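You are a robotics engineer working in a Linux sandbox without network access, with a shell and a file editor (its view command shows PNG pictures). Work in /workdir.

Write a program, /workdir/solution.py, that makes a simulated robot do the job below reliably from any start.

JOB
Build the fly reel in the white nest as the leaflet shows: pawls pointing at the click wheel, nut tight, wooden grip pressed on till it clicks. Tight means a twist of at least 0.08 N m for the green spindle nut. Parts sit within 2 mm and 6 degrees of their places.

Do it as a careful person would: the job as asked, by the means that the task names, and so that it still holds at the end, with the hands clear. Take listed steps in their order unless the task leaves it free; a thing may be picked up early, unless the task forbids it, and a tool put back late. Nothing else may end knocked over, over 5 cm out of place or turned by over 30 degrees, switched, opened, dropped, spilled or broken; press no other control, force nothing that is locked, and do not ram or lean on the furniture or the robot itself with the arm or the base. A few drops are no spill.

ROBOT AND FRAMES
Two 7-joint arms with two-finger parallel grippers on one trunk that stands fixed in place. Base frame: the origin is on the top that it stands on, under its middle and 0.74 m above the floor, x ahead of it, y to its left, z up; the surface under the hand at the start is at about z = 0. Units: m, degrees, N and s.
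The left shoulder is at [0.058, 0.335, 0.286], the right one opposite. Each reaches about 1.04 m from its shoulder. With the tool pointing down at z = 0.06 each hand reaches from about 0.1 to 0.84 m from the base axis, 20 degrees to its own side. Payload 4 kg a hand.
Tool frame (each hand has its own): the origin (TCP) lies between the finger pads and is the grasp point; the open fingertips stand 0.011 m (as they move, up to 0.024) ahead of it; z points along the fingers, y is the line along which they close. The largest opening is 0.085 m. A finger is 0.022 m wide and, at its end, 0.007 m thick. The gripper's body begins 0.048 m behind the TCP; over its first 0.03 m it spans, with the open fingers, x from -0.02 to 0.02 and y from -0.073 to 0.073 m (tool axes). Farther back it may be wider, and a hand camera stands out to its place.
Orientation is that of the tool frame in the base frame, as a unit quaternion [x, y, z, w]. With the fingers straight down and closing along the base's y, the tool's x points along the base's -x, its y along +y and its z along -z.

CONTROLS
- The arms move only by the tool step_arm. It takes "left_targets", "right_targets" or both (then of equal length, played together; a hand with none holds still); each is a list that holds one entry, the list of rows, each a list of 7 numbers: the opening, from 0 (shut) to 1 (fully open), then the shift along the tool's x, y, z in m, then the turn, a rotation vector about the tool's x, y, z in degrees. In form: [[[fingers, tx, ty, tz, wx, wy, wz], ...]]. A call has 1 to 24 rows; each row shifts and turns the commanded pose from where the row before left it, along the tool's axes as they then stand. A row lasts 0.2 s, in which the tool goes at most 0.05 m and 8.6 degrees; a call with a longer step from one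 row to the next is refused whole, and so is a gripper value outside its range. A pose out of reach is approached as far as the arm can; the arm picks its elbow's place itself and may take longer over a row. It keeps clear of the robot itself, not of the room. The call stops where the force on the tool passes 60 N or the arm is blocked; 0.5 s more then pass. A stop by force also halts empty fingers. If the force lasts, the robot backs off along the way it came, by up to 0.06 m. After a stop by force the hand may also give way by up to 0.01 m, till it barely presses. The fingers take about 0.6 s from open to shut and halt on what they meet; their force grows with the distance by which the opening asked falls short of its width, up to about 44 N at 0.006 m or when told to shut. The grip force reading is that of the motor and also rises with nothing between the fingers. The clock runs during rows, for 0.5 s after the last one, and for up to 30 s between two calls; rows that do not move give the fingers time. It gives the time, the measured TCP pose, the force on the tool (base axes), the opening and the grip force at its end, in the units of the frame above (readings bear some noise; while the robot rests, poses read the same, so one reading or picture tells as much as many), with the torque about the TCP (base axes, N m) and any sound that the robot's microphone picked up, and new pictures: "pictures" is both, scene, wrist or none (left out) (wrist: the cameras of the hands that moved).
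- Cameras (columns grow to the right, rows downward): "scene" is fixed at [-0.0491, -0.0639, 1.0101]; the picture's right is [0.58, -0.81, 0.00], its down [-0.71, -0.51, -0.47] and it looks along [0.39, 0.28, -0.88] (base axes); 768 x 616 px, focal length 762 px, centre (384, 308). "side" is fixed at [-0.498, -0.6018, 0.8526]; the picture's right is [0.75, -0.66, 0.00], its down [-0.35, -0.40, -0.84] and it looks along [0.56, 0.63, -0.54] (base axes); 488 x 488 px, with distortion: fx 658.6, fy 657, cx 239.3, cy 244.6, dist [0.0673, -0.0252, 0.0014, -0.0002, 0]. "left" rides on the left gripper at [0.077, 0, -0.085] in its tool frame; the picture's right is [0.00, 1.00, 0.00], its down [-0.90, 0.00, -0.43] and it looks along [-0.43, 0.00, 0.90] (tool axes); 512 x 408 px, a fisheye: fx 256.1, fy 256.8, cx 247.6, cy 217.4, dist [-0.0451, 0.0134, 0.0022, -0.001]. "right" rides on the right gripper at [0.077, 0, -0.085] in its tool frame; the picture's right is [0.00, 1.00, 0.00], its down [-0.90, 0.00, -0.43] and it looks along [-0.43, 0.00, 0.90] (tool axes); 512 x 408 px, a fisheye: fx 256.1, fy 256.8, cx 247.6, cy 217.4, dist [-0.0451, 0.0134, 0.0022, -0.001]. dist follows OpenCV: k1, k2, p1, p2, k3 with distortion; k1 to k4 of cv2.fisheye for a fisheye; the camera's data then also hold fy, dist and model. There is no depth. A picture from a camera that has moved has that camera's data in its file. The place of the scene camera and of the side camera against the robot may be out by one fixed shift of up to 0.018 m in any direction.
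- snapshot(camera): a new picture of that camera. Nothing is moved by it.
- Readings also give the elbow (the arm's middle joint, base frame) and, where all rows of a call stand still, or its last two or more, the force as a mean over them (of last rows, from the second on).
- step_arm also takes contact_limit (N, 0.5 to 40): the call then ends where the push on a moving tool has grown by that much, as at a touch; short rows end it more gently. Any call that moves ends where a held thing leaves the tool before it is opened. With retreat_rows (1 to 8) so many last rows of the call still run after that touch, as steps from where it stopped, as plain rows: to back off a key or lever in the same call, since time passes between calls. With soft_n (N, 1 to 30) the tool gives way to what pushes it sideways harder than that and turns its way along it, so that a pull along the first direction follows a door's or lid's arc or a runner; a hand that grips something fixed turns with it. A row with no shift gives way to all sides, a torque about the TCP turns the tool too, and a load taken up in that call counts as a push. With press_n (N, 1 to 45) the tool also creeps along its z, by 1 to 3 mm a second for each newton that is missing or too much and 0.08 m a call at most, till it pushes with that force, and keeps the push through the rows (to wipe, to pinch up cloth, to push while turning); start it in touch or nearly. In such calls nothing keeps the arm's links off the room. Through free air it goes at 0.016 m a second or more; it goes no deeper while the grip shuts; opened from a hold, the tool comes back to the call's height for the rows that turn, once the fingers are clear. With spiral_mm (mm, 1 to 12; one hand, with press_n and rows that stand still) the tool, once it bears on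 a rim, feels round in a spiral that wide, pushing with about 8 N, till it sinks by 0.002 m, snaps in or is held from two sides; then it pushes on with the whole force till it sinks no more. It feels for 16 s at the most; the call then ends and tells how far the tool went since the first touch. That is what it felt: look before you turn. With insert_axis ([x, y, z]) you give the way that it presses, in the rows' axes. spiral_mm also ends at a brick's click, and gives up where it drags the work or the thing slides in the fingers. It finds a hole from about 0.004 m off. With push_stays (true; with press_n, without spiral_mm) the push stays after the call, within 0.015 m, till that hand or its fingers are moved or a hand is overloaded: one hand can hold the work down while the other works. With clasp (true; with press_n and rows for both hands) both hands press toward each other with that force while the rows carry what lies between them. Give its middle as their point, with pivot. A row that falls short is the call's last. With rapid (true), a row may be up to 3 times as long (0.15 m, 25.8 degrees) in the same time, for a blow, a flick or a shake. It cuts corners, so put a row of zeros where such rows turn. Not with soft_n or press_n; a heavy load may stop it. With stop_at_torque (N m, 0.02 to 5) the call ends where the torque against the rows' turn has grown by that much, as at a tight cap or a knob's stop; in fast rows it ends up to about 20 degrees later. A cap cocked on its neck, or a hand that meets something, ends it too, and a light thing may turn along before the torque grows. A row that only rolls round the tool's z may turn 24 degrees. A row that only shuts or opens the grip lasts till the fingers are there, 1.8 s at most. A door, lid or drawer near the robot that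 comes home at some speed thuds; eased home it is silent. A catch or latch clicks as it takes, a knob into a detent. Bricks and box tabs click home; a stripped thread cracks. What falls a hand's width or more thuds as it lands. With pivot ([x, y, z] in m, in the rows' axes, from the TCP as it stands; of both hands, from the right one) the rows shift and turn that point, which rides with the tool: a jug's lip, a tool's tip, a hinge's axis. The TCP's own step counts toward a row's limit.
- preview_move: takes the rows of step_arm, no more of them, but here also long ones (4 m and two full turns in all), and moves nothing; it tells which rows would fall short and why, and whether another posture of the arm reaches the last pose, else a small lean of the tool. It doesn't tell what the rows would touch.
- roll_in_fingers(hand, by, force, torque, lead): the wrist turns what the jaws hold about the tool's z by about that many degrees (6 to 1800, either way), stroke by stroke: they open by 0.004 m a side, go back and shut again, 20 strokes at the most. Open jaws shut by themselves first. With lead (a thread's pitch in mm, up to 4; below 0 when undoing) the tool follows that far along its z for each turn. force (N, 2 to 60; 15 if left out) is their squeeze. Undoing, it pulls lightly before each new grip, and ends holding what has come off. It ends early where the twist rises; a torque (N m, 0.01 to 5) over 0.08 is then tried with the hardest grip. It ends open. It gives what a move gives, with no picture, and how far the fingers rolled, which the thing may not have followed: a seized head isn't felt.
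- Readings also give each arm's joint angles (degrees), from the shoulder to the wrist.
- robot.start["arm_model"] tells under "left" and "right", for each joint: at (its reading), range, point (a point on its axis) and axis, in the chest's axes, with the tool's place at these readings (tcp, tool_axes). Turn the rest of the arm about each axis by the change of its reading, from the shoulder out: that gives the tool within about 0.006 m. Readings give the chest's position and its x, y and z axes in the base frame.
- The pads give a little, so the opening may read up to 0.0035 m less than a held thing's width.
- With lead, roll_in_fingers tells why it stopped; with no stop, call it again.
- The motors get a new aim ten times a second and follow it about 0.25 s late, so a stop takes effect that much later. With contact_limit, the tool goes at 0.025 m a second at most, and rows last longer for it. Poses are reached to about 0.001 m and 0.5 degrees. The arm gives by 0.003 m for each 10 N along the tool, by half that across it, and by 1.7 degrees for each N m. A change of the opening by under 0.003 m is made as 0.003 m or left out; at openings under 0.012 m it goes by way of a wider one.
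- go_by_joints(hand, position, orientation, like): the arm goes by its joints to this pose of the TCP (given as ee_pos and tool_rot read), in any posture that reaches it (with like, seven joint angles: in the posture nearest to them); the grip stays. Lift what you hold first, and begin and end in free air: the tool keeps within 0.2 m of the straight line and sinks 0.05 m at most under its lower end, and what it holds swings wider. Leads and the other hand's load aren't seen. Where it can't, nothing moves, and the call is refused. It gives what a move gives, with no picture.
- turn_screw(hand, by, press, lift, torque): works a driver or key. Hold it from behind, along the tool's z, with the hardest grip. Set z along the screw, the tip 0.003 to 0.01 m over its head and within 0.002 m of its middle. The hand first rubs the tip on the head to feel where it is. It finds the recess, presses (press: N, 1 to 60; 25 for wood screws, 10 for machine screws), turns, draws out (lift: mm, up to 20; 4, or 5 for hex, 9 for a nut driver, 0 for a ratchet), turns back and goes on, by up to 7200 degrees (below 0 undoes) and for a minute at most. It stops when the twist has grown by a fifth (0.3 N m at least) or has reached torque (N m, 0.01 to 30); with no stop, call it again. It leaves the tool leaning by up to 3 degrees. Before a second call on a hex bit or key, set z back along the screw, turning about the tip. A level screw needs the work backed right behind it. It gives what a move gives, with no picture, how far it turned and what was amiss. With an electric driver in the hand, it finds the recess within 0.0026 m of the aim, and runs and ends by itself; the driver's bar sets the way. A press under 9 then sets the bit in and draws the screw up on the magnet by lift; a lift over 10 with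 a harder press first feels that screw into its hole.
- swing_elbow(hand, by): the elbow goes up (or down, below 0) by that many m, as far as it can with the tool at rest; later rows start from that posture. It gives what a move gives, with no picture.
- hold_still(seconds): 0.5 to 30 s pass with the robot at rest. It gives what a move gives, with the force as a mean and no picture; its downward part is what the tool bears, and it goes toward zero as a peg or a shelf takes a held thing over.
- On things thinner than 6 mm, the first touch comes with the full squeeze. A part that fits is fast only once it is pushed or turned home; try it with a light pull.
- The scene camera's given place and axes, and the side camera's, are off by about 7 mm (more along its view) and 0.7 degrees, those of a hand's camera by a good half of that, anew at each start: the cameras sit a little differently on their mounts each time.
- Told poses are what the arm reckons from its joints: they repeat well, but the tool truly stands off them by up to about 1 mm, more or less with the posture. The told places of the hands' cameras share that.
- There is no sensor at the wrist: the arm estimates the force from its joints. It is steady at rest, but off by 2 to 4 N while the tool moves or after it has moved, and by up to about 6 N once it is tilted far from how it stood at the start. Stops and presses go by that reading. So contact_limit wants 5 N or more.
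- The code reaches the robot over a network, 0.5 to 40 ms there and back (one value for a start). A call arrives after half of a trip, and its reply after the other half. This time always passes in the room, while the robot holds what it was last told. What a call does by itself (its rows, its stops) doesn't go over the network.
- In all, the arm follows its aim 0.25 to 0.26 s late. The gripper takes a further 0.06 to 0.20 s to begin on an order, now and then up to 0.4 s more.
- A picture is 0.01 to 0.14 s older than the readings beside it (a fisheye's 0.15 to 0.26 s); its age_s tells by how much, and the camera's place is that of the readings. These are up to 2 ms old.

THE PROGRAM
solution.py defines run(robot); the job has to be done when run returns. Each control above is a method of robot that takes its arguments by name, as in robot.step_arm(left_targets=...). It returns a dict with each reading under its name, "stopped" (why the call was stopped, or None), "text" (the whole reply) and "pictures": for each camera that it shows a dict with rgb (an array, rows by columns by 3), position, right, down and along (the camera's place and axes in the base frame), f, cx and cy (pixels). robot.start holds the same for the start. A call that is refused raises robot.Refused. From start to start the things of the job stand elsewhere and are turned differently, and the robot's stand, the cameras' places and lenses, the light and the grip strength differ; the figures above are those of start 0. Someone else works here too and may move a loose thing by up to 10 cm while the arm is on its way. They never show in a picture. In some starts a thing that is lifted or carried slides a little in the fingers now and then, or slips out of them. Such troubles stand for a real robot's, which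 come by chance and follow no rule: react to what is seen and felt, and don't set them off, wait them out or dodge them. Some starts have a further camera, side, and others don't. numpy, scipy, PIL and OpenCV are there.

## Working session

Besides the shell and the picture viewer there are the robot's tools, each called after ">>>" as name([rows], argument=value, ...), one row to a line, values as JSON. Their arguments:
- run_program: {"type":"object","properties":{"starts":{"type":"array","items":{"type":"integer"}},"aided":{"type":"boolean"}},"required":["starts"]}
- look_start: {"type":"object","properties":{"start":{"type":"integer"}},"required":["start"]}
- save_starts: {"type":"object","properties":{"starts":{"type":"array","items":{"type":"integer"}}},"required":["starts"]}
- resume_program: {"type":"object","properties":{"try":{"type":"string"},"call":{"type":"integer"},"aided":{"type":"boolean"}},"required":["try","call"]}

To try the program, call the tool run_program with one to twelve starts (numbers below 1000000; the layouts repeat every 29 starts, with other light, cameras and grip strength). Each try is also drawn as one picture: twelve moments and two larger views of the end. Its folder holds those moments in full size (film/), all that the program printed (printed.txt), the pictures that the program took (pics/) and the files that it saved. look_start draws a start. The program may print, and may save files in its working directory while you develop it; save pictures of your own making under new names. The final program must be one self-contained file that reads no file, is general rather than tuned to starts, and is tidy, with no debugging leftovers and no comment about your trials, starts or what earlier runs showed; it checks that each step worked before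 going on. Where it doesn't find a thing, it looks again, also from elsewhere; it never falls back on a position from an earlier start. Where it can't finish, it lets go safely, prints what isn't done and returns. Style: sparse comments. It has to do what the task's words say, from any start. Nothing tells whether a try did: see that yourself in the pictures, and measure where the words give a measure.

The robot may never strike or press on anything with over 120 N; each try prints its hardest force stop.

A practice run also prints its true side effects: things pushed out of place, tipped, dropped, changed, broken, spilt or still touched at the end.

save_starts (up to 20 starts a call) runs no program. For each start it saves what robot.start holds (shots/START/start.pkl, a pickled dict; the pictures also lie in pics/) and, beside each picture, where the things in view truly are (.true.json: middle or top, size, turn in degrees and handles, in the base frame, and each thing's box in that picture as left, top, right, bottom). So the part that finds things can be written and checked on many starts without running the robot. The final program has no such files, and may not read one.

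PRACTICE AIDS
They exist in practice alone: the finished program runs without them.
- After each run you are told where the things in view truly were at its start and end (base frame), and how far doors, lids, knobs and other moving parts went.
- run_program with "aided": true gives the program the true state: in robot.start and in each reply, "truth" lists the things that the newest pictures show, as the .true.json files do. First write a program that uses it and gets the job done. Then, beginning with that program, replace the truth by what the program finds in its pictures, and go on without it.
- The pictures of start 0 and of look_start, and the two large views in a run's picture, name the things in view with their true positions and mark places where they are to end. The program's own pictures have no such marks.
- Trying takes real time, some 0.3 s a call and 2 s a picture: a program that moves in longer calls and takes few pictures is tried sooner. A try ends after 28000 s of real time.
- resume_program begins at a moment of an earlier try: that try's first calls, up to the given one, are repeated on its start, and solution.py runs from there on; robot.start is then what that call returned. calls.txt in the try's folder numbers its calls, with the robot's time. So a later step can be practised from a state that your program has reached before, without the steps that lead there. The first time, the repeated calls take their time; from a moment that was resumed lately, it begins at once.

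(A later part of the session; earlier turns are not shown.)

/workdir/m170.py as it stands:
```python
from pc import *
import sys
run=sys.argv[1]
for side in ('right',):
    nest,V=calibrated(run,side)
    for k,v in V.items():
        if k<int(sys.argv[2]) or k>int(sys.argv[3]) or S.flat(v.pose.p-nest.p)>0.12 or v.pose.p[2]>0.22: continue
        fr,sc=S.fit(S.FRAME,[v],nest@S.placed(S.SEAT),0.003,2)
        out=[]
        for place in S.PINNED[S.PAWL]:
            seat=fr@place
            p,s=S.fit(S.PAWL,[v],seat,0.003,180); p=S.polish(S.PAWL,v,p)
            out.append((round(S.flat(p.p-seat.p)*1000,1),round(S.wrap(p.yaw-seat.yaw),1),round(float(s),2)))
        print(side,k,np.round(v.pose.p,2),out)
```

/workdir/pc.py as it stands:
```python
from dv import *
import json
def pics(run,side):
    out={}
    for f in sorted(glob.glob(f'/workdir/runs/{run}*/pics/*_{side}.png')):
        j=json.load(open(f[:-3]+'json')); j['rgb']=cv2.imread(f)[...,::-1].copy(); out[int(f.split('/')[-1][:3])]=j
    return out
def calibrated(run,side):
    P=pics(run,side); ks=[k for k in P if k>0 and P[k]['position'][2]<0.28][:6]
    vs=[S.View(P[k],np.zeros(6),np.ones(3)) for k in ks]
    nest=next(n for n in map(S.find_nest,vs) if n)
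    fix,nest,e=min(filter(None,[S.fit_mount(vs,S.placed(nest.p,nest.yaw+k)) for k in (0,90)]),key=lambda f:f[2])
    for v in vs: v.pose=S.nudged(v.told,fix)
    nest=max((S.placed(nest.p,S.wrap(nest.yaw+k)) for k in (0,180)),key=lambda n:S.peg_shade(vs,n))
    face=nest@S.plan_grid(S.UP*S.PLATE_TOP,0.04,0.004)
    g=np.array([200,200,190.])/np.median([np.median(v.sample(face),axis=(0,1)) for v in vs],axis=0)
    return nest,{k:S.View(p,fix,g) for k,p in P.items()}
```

```bash
cd /workdir && cat src/b_parts.py
```

```text
def ring(radius, *heights, at=(0, 0), n=32):
    """Circles round an upright axis; sizes in mm."""
    circle = np.array([toward(360 * k / n) for k in range(n)]) * radius + [*at, 0]
    return np.vstack([circle + UP * z for z in heights]) * MM


def block(xs, ys, zs):
    return np.array(list(itertools.product(xs, ys, zs))) * MM


def twice(cloud):
    return [cloud, cloud * [-1, -1, 1]]


@dataclass(eq=False)
class Kind:
    """A part: convex pieces, each with the colour mix in which it stands out, and how it is held."""
    name: str
    pieces: list
    radius: float = 0.0
    top: float = 0.0
    tint: tuple = None
    width: float = 0.0
    hold_z: float = 0.0
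    hold_x: float = 0.0
    hold_y: float = 0.0
    hold_back: float = 0.0  # along the fingers' width, away from x
    sides: tuple = tuple(range(0, 360, 15))
    turns: bool = False
    bulk: np.ndarray = None
    least: float = 0.3
    handicap: float = 0.0  # by how much it has to fit better than the part as it was laid out
    sharp: list = None  # the pieces whose edges tell the pose best
    laid: Pose = field(default_factory=lambda: placed([0, 0, 0]))  # the upright part's axes
    righting: tuple = None  # the hand's lean and shift, the turn, and the kind that this makes of it

    def __post_init__(self):
        self.points = np.vstack([cloud for cloud, _ in self.pieces])
        if self.bulk is None:
            self.bulk = self.points[::3]
        self.extent = float(np.linalg.norm(self.bulk[:, :2], axis=1).max())


GREY = np.ones(3) / 120
GREEN = np.array([-0.5, 1, -0.5]) / 30
BRONZE = np.array([1, 0, -1]) / 55
BRASS = np.array([0.5, 0.5, -1]) / 35
RED = np.array([1, -2, 1]) / 55
LIT_RED = np.array([1, -0.9, 0.3]) / 55
BLUE = np.array([0.6, -1.6, 1]) / 30
BROWN = np.array([1, -1, 0]) / 25 - GREY / 2
STEEL = np.array([1, -0.4, 0]) / 50

# Part axes: z up through the hole, x towards the foot, tip, blade, pin or wide end.
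FLOOR = 4 * MM
PAWL_PIN = np.array([0, -23.2, 0]) * MM
SPRING_POST = np.array([-22.3, -31.2, 0]) * MM
GRIP_PIN = np.array([38.2, 0, 0]) * MM
GRIP_LENGTH = 25 * MM
PIN_TIPS = [np.vstack([ring(r, z, at=at, n=12), ring(0.7, z + 1.1, at=at, n=12)]) for at, r, z in (
    (PAWL_PIN[:2] / MM, 1.85, 12), (SPRING_POST[:2] / MM, 1.85, 12),
    ((15.9, -28), 1.2, 10.4), ((15.9, -34.3), 1.2, 10.4))]
PAWL_TOP = np.vstack([ring(6, 8), block([10.3], [0], [8])])
NUT_BODY = np.vstack([ring(7.5, 0), ring(10.8, 2.5, 11.3), ring(5, 13.7)])
GRIP_HALVES = [ring(6.15, 0, 13), np.vstack([ring(6.15, 13), ring(7.6, 22), ring(6, 24.3), ring(2, 25)])]
HALF_TURN = placed([0, 0, 0], 180)
UPSIDE_DOWN = Pose(UP * 14.6 * MM, rot_y(180))
LAID = Pose(np.array([-12.5, 0, 6.1]) * MM, rot_y(86))

WEIGHT = ring(5.2, 25.2, 30, at=-GRIP_PIN[:2] / MM)
PIN = ring(2, 31, 39, at=GRIP_PIN[:2] / MM, n=12)

FRAME = Kind('frame', [(ring(50, 0, 10, n=72), GREEN), (ring(48.1, 9.8, n=72), -GREY), (ring(6.5, 4.1), STEEL),
                       (block([51, 62], [-5.5, 5.5], [0, 30]), GREEN)]
             + [(pin, STEEL) for tip in PIN_TIPS for pin in twice(tip)],
             0.05, 0.01, (-0.54, 0.27), width=0.008, hold_z=0.033, turns=True, least=0.25,
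             bulk=np.vstack([ring(50, 10, n=60), ring(2, 20, 40, 60, n=4), block([52], [-5, 5], [30]),
                             block([66], range(-35, 36, 7), [20, 38])] + [p[::4] for t in PIN_TIPS for p in twice(t)]))
WHEEL = Kind('click wheel', [(ring(11.4, 0, 7), BRONZE), (ring(11.4, 7), BRONZE), (ring(4.15, 7), -BRONZE)],
             0.012, 0.007, (0.33, 0.41), width=0.023, hold_z=0.0018)
PAWL = Kind('pawl', [(np.vstack([PAWL_TOP, PAWL_TOP * [1, 1, 0]]), RED), (PAWL_TOP, RED), (ring(2.2, 8), -RED)],
            0.006, 0.008, (0.8, 0.08), width=0.012, hold_z=0.0045, hold_back=0.004, sides=(165, 180, 150, -25),
            turns=True, sharp=[(np.vstack([PAWL_TOP, block([10.6], [0], [8])]), LIT_RED)])
SPRING = Kind('spring', [(ring(5.5, 0, 8), BLUE - GREY / 3), (ring(5.5, 8), BLUE), (ring(2.3, 8), -GREY),
                         (block([6, 42], [-0.8, 0.8], [0, 8]), BLUE - GREY / 3)],
              0.0055, 0.008, (-0.21, -0.38), width=0.011, hold_z=0.0045, sides=(0, 15, -15), turns=True,
              bulk=np.vstack([ring(5.5, 8, n=10), block(range(6, 43, 6), [0], [8])]))
BEARING = Kind('bearing', [(ring(7.9, 8), GREY), (ring(4.1, 8), -GREY)],
               0.008, 0.008, (0.04, 0.05), width=0.016, hold_z=0.0018, least=0.5)
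SPACER = Kind('spacer', [(ring(7, 0, 14), BRASS), (ring(7, 14), GREY), (ring(4.2, 14), -GREY)],
              0.007, 0.014, (0.12, 0.44), width=0.0136, hold_z=0.003, least=0.4)
SPOOL = Kind('spool', [(ring(49, 25.2, n=72), GREY), (ring(4.5, 35.2), -GREY), (WEIGHT, BRASS),
                       (ring(5, 25.2, 27.4, at=GRIP_PIN[:2] / MM), BRASS)]
             + [(ring(3.5, 25.5, at=26 * toward(a)[:2], n=12), BRONZE - GREY) for a in range(15, 360, 30)],
             0.049, 0.025, width=0.023, hold_z=0.027, turns=True, least=0.4,
             bulk=np.vstack([ring(49, 12, 25, n=48), ring(11, 34, n=8), WEIGHT[::4], PIN[::3]]))
NUT = Kind('nut', [(NUT_BODY, GREEN - GREY / 3), (ring(10.8, 11.3), GREEN)],
           0.011, 0.012, (-0.56, 0.29), width=0.0215, hold_z=0.003, sharp=[(NUT_BODY, GREEN)])
GRIP = Kind('grip', [(half, BROWN) for half in GRIP_HALVES], 0.0077, 0.02, (0.33, 0.17), width=0.015, hold_z=0.012)
LYING_GRIP = Kind('grip', [(LAID @ half, BROWN) for half in GRIP_HALVES], 0.007, 0.008, GRIP.tint, width=0.015,
                  hold_z=0.0012, hold_x=0.0095, sides=(180, 165, 195), turns=True, righting=(-55, 0.0, 86, GRIP))
SCREW = Kind('screw', [(ring(4, 0), -GREY)], 0.005)
RUSTY = Kind('rusty bearing', [(ring(11, 0, 11), BROWN), (ring(4, 11), -GREY)], 0.011, 0.011)


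def on_its_side(kind, pieces, roll=0.0):
    """The kind as it may lie after a fall, x along its hole. Turned most of the way, it drops back on its foot."""
    laid = Pose(np.array([-kind.top / 2, 0, kind.width / 2]), rot_y(90) @ rot_z(roll))
    pieces = [(laid @ cloud, mix) for cloud, mix in pieces]
    across = np.vstack([cloud for cloud, _ in pieces])[:, 1]
    return Kind(kind.name, pieces, (kind.top + kind.width) / 4, 0.7 * kind.width, kind.tint, width=np.ptp(across),
                hold_y=(across.min() + across.max()) / 2, hold_z=0.0013, sides=(0,), turns=True,
                handicap=0.11 if kind is NUT else 0.04, laid=laid, righting=(0, 0.012 - kind.top / 2, 60, kind))


BY_ITS_FACES = dict(width=0.008, hold_y=0.0, hold_z=0.002, sides=(90, 270), righting=None)
LYING_WHEEL = on_its_side(WHEEL, WHEEL.pieces[:1])
LYING_PAWL = replace(on_its_side(PAWL, PAWL.pieces[:1], 54.4), **BY_ITS_FACES)
LYING_SPRING = replace(on_its_side(SPRING, SPRING.pieces[::3], 83.6), **BY_ITS_FACES,
                       bulk=np.vstack([block([-4, 0, 4], [-5, 0], [11]), block([-4, 0, 4], range(6, 43, 6), [4])]))
LYING_BEARING = on_its_side(BEARING, [(ring(8, 0, 8), GREY)])
LYING_SPACER = replace(on_its_side(SPACER, SPACER.pieces[:1]), tint=(0.2, 0.72))
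LYING_NUT = on_its_side(NUT, NUT.pieces[:1])
UPTURNED_NUT = replace(NUT, pieces=[(UPSIDE_DOWN @ NUT_BODY, GREEN - GREY / 3), (ring(10.8, 12.1), GREEN)],
                       hold_z=0.004, handicap=0.04, laid=UPSIDE_DOWN, righting=(20, 0.005, 80, LYING_NUT))
FALLEN = [LYING_WHEEL, LYING_PAWL, LYING_SPRING, LYING_BEARING, LYING_SPACER, LYING_NUT, UPTURNED_NUT]
ALIKE_BOTH_WAYS = [SPOOL, LYING_WHEEL, LYING_BEARING, LYING_SPACER]
AS_LAID_OUT = {kind.name: kind for kind in (FRAME, WHEEL, PAWL, SPRING, BEARING, SPACER, SPOOL, NUT, LYING_GRIP)}


class Outline:
    """The edges that a part at this pose would have in a picture."""

    def __init__(self, pieces, view, pose):
        points, normals, mixes = [], [], []
        for cloud, mix in pieces:
            corners = view.project(pose @ cloud).astype(np.float32)
            loop = cv2.convexHull(corners, returnPoints=False)[:, 0]
            loop = np.r_[loop, loop[0]]
            sides = np.diff(corners[loop], axis=0)
            lengths = np.linalg.norm(sides, axis=1) + 1e-9
            ends = np.cumsum(lengths)
            stops = np.linspace(0, ends[-1], int(np.clip(ends[-1] / 1.5, 8, 120)), endpoint=False)
            i = np.searchsorted(ends, stops, side='right')
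            rest = ((ends[i] - stops) / lengths[i])[:, None]
            points.append(rest * cloud[loop[i]] + (1 - rest) * cloud[loop[i + 1]])
            normals.append(sides[i, ::-1] * [1, -1] / lengths[i, None])
            mixes.append(np.tile(mix, (len(stops), 1)))
        points = np.vstack(points)
        self.view, self.normals, self.mixes = view, np.vstack(normals), np.vstack(mixes)
        self.uv = view.project(pose @ points)
        self.seen = view.sees(pose @ points, 3)
        moves = [*np.eye(3), np.cross(UP, points) * math.radians(1)]
        self.slopes = np.stack([(view.project(pose @ (points + 1e-4 * d)) - self.uv) / 1e-4 for d in moves])

    def shade(self, uv):
        rgb = cv2.remap(self.view.rgb, uv.astype(np.float32), None, cv2.INTER_LINEAR, borderMode=cv2.BORDER_REPLICATE)
        return (rgb * self.mixes).sum(-1)

    def support(self, moves, gap=1.0):
        """For each move (x, y, z, turn), how well the picture bears out each edge point."""
        uv = self.uv + np.tensordot(moves, self.slopes, 1)
        return np.tanh(self.shade(uv - gap * self.normals) - self.shade(uv + gap * self.normals)) * self.seen


def fit(kind, views, pose, span=0.003, swing=0.0, backlit=False):
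    """The pose near the given one whose outline fits the pictures best, and its score (1 at most)."""
    def best_move(start, moves, gap):
        outlines = [Outline(kind.pieces, view, start) for view in views]
        support = np.hstack([outline.support(moves, gap) for outline in outlines])
        score = (np.maximum(support, -0.5 * support) if backlit else support).mean(1)
        move = moves[score.argmax()]
        return float(score.max()), start @ placed(move[:3], move[3])

    pixel = min(np.linalg.norm(view.pose.p - pose.p) / view.f[0] for view in views)
    step = min(1.5 * pixel, span)
    turn = min(12.0, math.degrees(2 * step / max(np.abs(cloud[:, :2]).max() for cloud, _ in kind.pieces)))
    shifts = plan_grid(0, span, step).reshape(-1, 3)
    moves = np.c_[shifts, np.zeros(len(shifts))]
    count = math.ceil(swing / turn) if kind.turns else 0
    score, pose = max((best_move(pose @ placed([0, 0, 0], k * turn), moves, 1.6) for k in range(-count, count + 1)),
                      key=lambda found: found[0])
    five = np.linspace(-1, 1, 5)
    moves = np.array(list(itertools.product(five * step, five * step, [0], five * turn if kind.turns else [0])))
    for scale in (1, 0.4, 0.15):
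        score, pose = best_move(pose, moves * scale, 1.0)
    return pose, score


def polish(kind, view, pose):
    """Sets a fitted outline on the picture's edges to a fraction of a pixel."""
    steps = np.linspace(-2.5, 2.5, 11)
    for _ in range(3):
        outline = Outline(kind.sharp or kind.pieces, view, pose)
        shades = outline.shade(outline.uv + steps[:, None, None] * outline.normals)
        edges = np.maximum(shades[:-1] - shades[1:], 1e-6) ** 2
        offsets = (steps[1:] - 0.25) @ edges / edges.sum(0)
        trust = np.sqrt(np.minimum(edges.sum(0) / np.percentile(edges.sum(0), 60), 1))
        slopes = np.c_[(outline.slopes[[0, 1, 3]] * outline.normals).sum(-1).T, np.ones(len(trust))]
        x, y, turn, _ = least_squares(lambda move: trust * (slopes @ move - offsets), np.zeros(4),
                                      loss='soft_l1', f_scale=0.3, x_scale=[MM, MM, 1, 1]).x
        pose = pose @ placed([x, y, 0], turn)
    return pose


def unturned(pose, expected):
    """The fingers shade a pawl too much to tell small turns."""
    return Pose(pose.p, expected.R) if abs(wrap(pose.yaw - expected.yaw)) < 8 else pose


def tints(rgb):
    return -np.diff(np.log(rgb + 8), axis=-1)


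def peaks(image, least, apart):
    tops = (image > least) & (image >= cv2.dilate(image, disc(apart)))
    centres = cv2.connectedComponentsWithStats(tops.astype(np.uint8))[3][1:]
    return sorted(np.round(centres[:, ::-1]).astype(int).tolist(), key=lambda at: -image[tuple(at)])


def band(image, inner, outer):
    """The mean of the image over a ring round each pixel."""
    r = np.linalg.norm(plan_grid(0, math.ceil(outer), 1), axis=2)
    kernel = np.float32((r >= inner) & (r <= outer))
    return cv2.filter2D(np.float32(image), -1, kernel / kernel.sum())


def spot(kind, view, centre, half):
    """Places round the centre where the picture has this part's colour and size."""
    grid = plan_grid(at_height(centre, centre[2] + kind.top), half, MM)
    rgb = view.sample(grid)
    tint, grey, r = tints(rgb), np.log(rgb.mean(2) + 8), kind.radius / MM
    unlike = np.linalg.norm(tint - (kind.tint or 0), axis=2)
    if kind is BEARING:
        face = band(grey, 5, 7)
        likeness = np.minimum(face - band(grey, 0, 2.5), 5 * (face - band(grey, 9, 11)) + 0.2)
        likeness *= 2 * (band(unlike, 5, 7) < 0.13)
    elif kind is LYING_BEARING:
        likeness = 1.5 * (band(grey, 0, 4) - band(grey, 11, 14)) * (band(unlike, 0, 4) < 0.13)
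    elif kind is SPOOL:
        holes = tint.sum(2) > 0.42
        likeness = 4 * (band(holes, 24, 28) - band(holes, 30, 35) - band(holes, 14, 21))
    else:
        alike = unlike < 0.05 + 0.27 * np.linalg.norm(kind.tint)
        likeness = band(alike, 0, r) - band(alike, r + 5, r + 8)
    return [grid[i, j] - UP * kind.top for i, j in peaks(likeness * view.sees(grid), 0.35, max(8, round(r)))[:12]]


def pin_side(view, pose):
    """The spool's pose, turned half round if x points to the counterweight, whose top is of one even shade."""
    face = plan_grid(0, 3.3 * MM, 0.6 * MM).reshape(-1, 3)
    faces = face[np.linalg.norm(face, axis=1) < 3.4 * MM] + plan_grid(UP * 0.03, 0.8 * MM, 0.8 * MM).reshape(-1, 1, 3)
    unevenness = []
    for side in (GRIP_PIN, -GRIP_PIN):
        rgb = view.sample(pose @ (faces + side))
        brass = (tints(rgb)[..., 1] > 0.25).mean(1) > 0.5
        unevenness.append(np.log(rgb[..., :2].mean(2) + 8).std(1)[brass].min(initial=0.03))
    return pose @ HALF_TURN if unevenness[0] < unevenness[1] else pose


@dataclass(eq=False)
class Part:
    kind: Kind
    pose: Pose
    score: float = 0.0
    failed: list = field(default_factory=list)  # hand poses that did not get it
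    haunts: list = field(default_factory=list)  # sightings that a closer look did not bear out
    stops: list = field(default_factory=list)  # where it has been set down
    slides: int = 0
    slant: np.ndarray = 0.0  # of the line in which it was sighted, for each m of height
    view: View = None  # in which it was last seen, if it has not been touched since


def hole_shade(view, foot):
    """How light the middle of the nut's underside is against the collar round it."""
    shifts = plan_grid(0, 1.6 * MM, 0.8 * MM).reshape(-1, 1, 3)
    hole, collar = (view.sample(foot @ (ring(r, 0, n=16) + shifts))[..., 1] + 5 for r in (1.3, 5.5))
    return float((hole.mean(1) / np.percentile(collar, 25, axis=1)).min())


def way_round(nut, view):
    """The nut as sighted or end for end, by whether its hole shows."""
    kind = {NUT: UPTURNED_NUT, UPTURNED_NUT: NUT}.get(nut.kind, nut.kind)
    other = Part(kind, *fit(kind, [view], nut.pose @ HALF_TURN, 0.003, 12))
    facing, averted = sorted((nut, other), key=lambda way: ((way.pose @ way.kind.laid).inv() @ view.pose.p)[2])
    return facing if hole_shade(view, facing.pose @ facing.kind.laid) < 0.7 else averted


def eye_end(spring, view):
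    """The lying spring as sighted or end for end, by which way its blade is of one even shade."""
    kind = spring.kind
    ways = [Part(kind, *fit(kind, [view], pose, 0.007, 6))
            for pose in (spring.pose, spring.pose @ placed([0, 36 * MM, 0], 180))]
    blade = kind.laid @ block(range(16, 40), [0], [2.5, 4, 5.5]).reshape(-1, 3, 3)
    return min(ways, key=lambda way: np.abs(np.diff(np.log(view.sample(way.pose @ blade).mean((1, 2)) + 8))).sum())


def identify(kind, view, p, fallen=()):
    """Fits a part of this kind, turned any way, to a spot of the picture; fallen are other ways it may lie."""
    if kind is SPOOL:
        centred = fit(kind, [view], placed(p), 0.004, 15)[0]
        pose = max((centred @ placed([0, 0, 0], a) for a in range(0, 180, 30)),
                   key=lambda turned: Outline(kind.pieces, view, turned).support(np.zeros((1, 4))).mean())
        return Part(kind, *fit(kind, [view], pin_side(view, pose), 0.002))
    if kind is FRAME:
        rivals = [Part(kind, *fit(kind, [view], fit(kind, [view], placed(p), 0.012)[0], 0.002, 180))]
    else:
        rivals = [Part(kind, *fit(kind, [view], placed(p), 0.007, 180))]
    if kind in (FRAME, LYING_GRIP):
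        rivals.append(Part(kind, *fit(kind, [view], rivals[0].pose @ HALF_TURN, 0.002, 10)))
    if kind is LYING_GRIP:
        away = at_height(p - view.pose.p, 0) / (view.pose.p[2] - p[2])
        rivals += [Part(rival, *fit(rival, [view], placed(p - lift * away), 0.006))
                   for rival, lift in ((GRIP, 0.005), (RUSTY, 0.0))]
    rivals += [Part(rival, *fit(rival, [view], placed(p), 0.007, 180)) for rival in fallen]
    best = max(rivals, key=lambda rival: rival.score - rival.kind.handicap)
    if kind is NUT and fallen:
        return way_round(best, view)
    return eye_end(best, view) if best.kind is LYING_SPRING else best


def perch(part, views):
    """The part's pose, raised along its line of sight to where the pictures agree; it may have landed on something."""
    def agreement(z):
        scores = sorted(fit(part.kind, [view], part.pose.shifted(z * part.slant), 0.0005)[1] for view in views)
        return np.mean(scores[-4:]) - 0.03 * (z > 0)

    return part.pose.shifted(max([0.0, *np.arange(0.003, 0.016, 0.0015)], key=agreement) * part.slant)


def overlap(a, b):
    """Whether a takes up b's place or stands in the line in which b was sighted."""
    higher = a.pose.p[2] + a.kind.top - b.pose.p[2] - b.kind.top
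    return (flat(a.pose.p - b.pose.p) < a.kind.radius + b.kind.radius - 0.003
            or flat(a.pose.p - b.pose.p - higher * b.slant) < a.kind.radius
            or np.linalg.norm((a.pose @ a.kind.bulk - b.pose.p)[:, :2], axis=1).min() < b.kind.radius - 0.001)
```

```bash
cd /workdir && sed -i 's/for place in S.PINNED\[S.PAWL\]:/for place in (PL, S.HALF_TURN@PL):/; s/^run=sys.argv\[1\]/run=sys.argv[1]; PL=S.placed(S.PAWL_PIN+S.UP*S.FLOOR,90)/' m170.py && python3 m170.py 100_start170 150 400
```

```text
right 163 [0.32 0.32 0.14] [(0.8, 1.9, 0.57), (1.4, 3.7, 0.7)]
right 168 [0.32 0.32 0.18] [(0.6, 1.3, 0.66), (1.3, 5.2, 0.75)]
right 293 [0.29 0.41 0.19] [(0.5, -14.2, 0.4), (0.6, 2.5, 0.77)]
right 323 [0.29 0.41 0.13] [(0.6, -11.0, 0.21), (0.6, 2.7, 0.62)]
right 324 [0.29 0.41 0.18] [(0.6, -25.0, 0.29), (0.3, 3.5, 0.69)]
right 360 [0.33 0.39 0.19] [(0.8, 1.2, 0.55), (0.5, 4.4, 0.66)]
right 365 [0.33 0.39 0.18] [(0.7, -4.2, 0.55), (0.5, 2.9, 0.68)]
right 373 [0.27 0.42 0.19] [(0.0, -160.4, 0.15), (0.4, 2.8, 0.71)]
right 398 [0.27 0.42 0.16] [(3.4, -151.9, 0.15), (0.4, 3.6, 0.69)]
right 399 [0.27 0.42 0.18] [(3.2, -122.1, 0.12), (0.4, 3.8, 0.69)]
```

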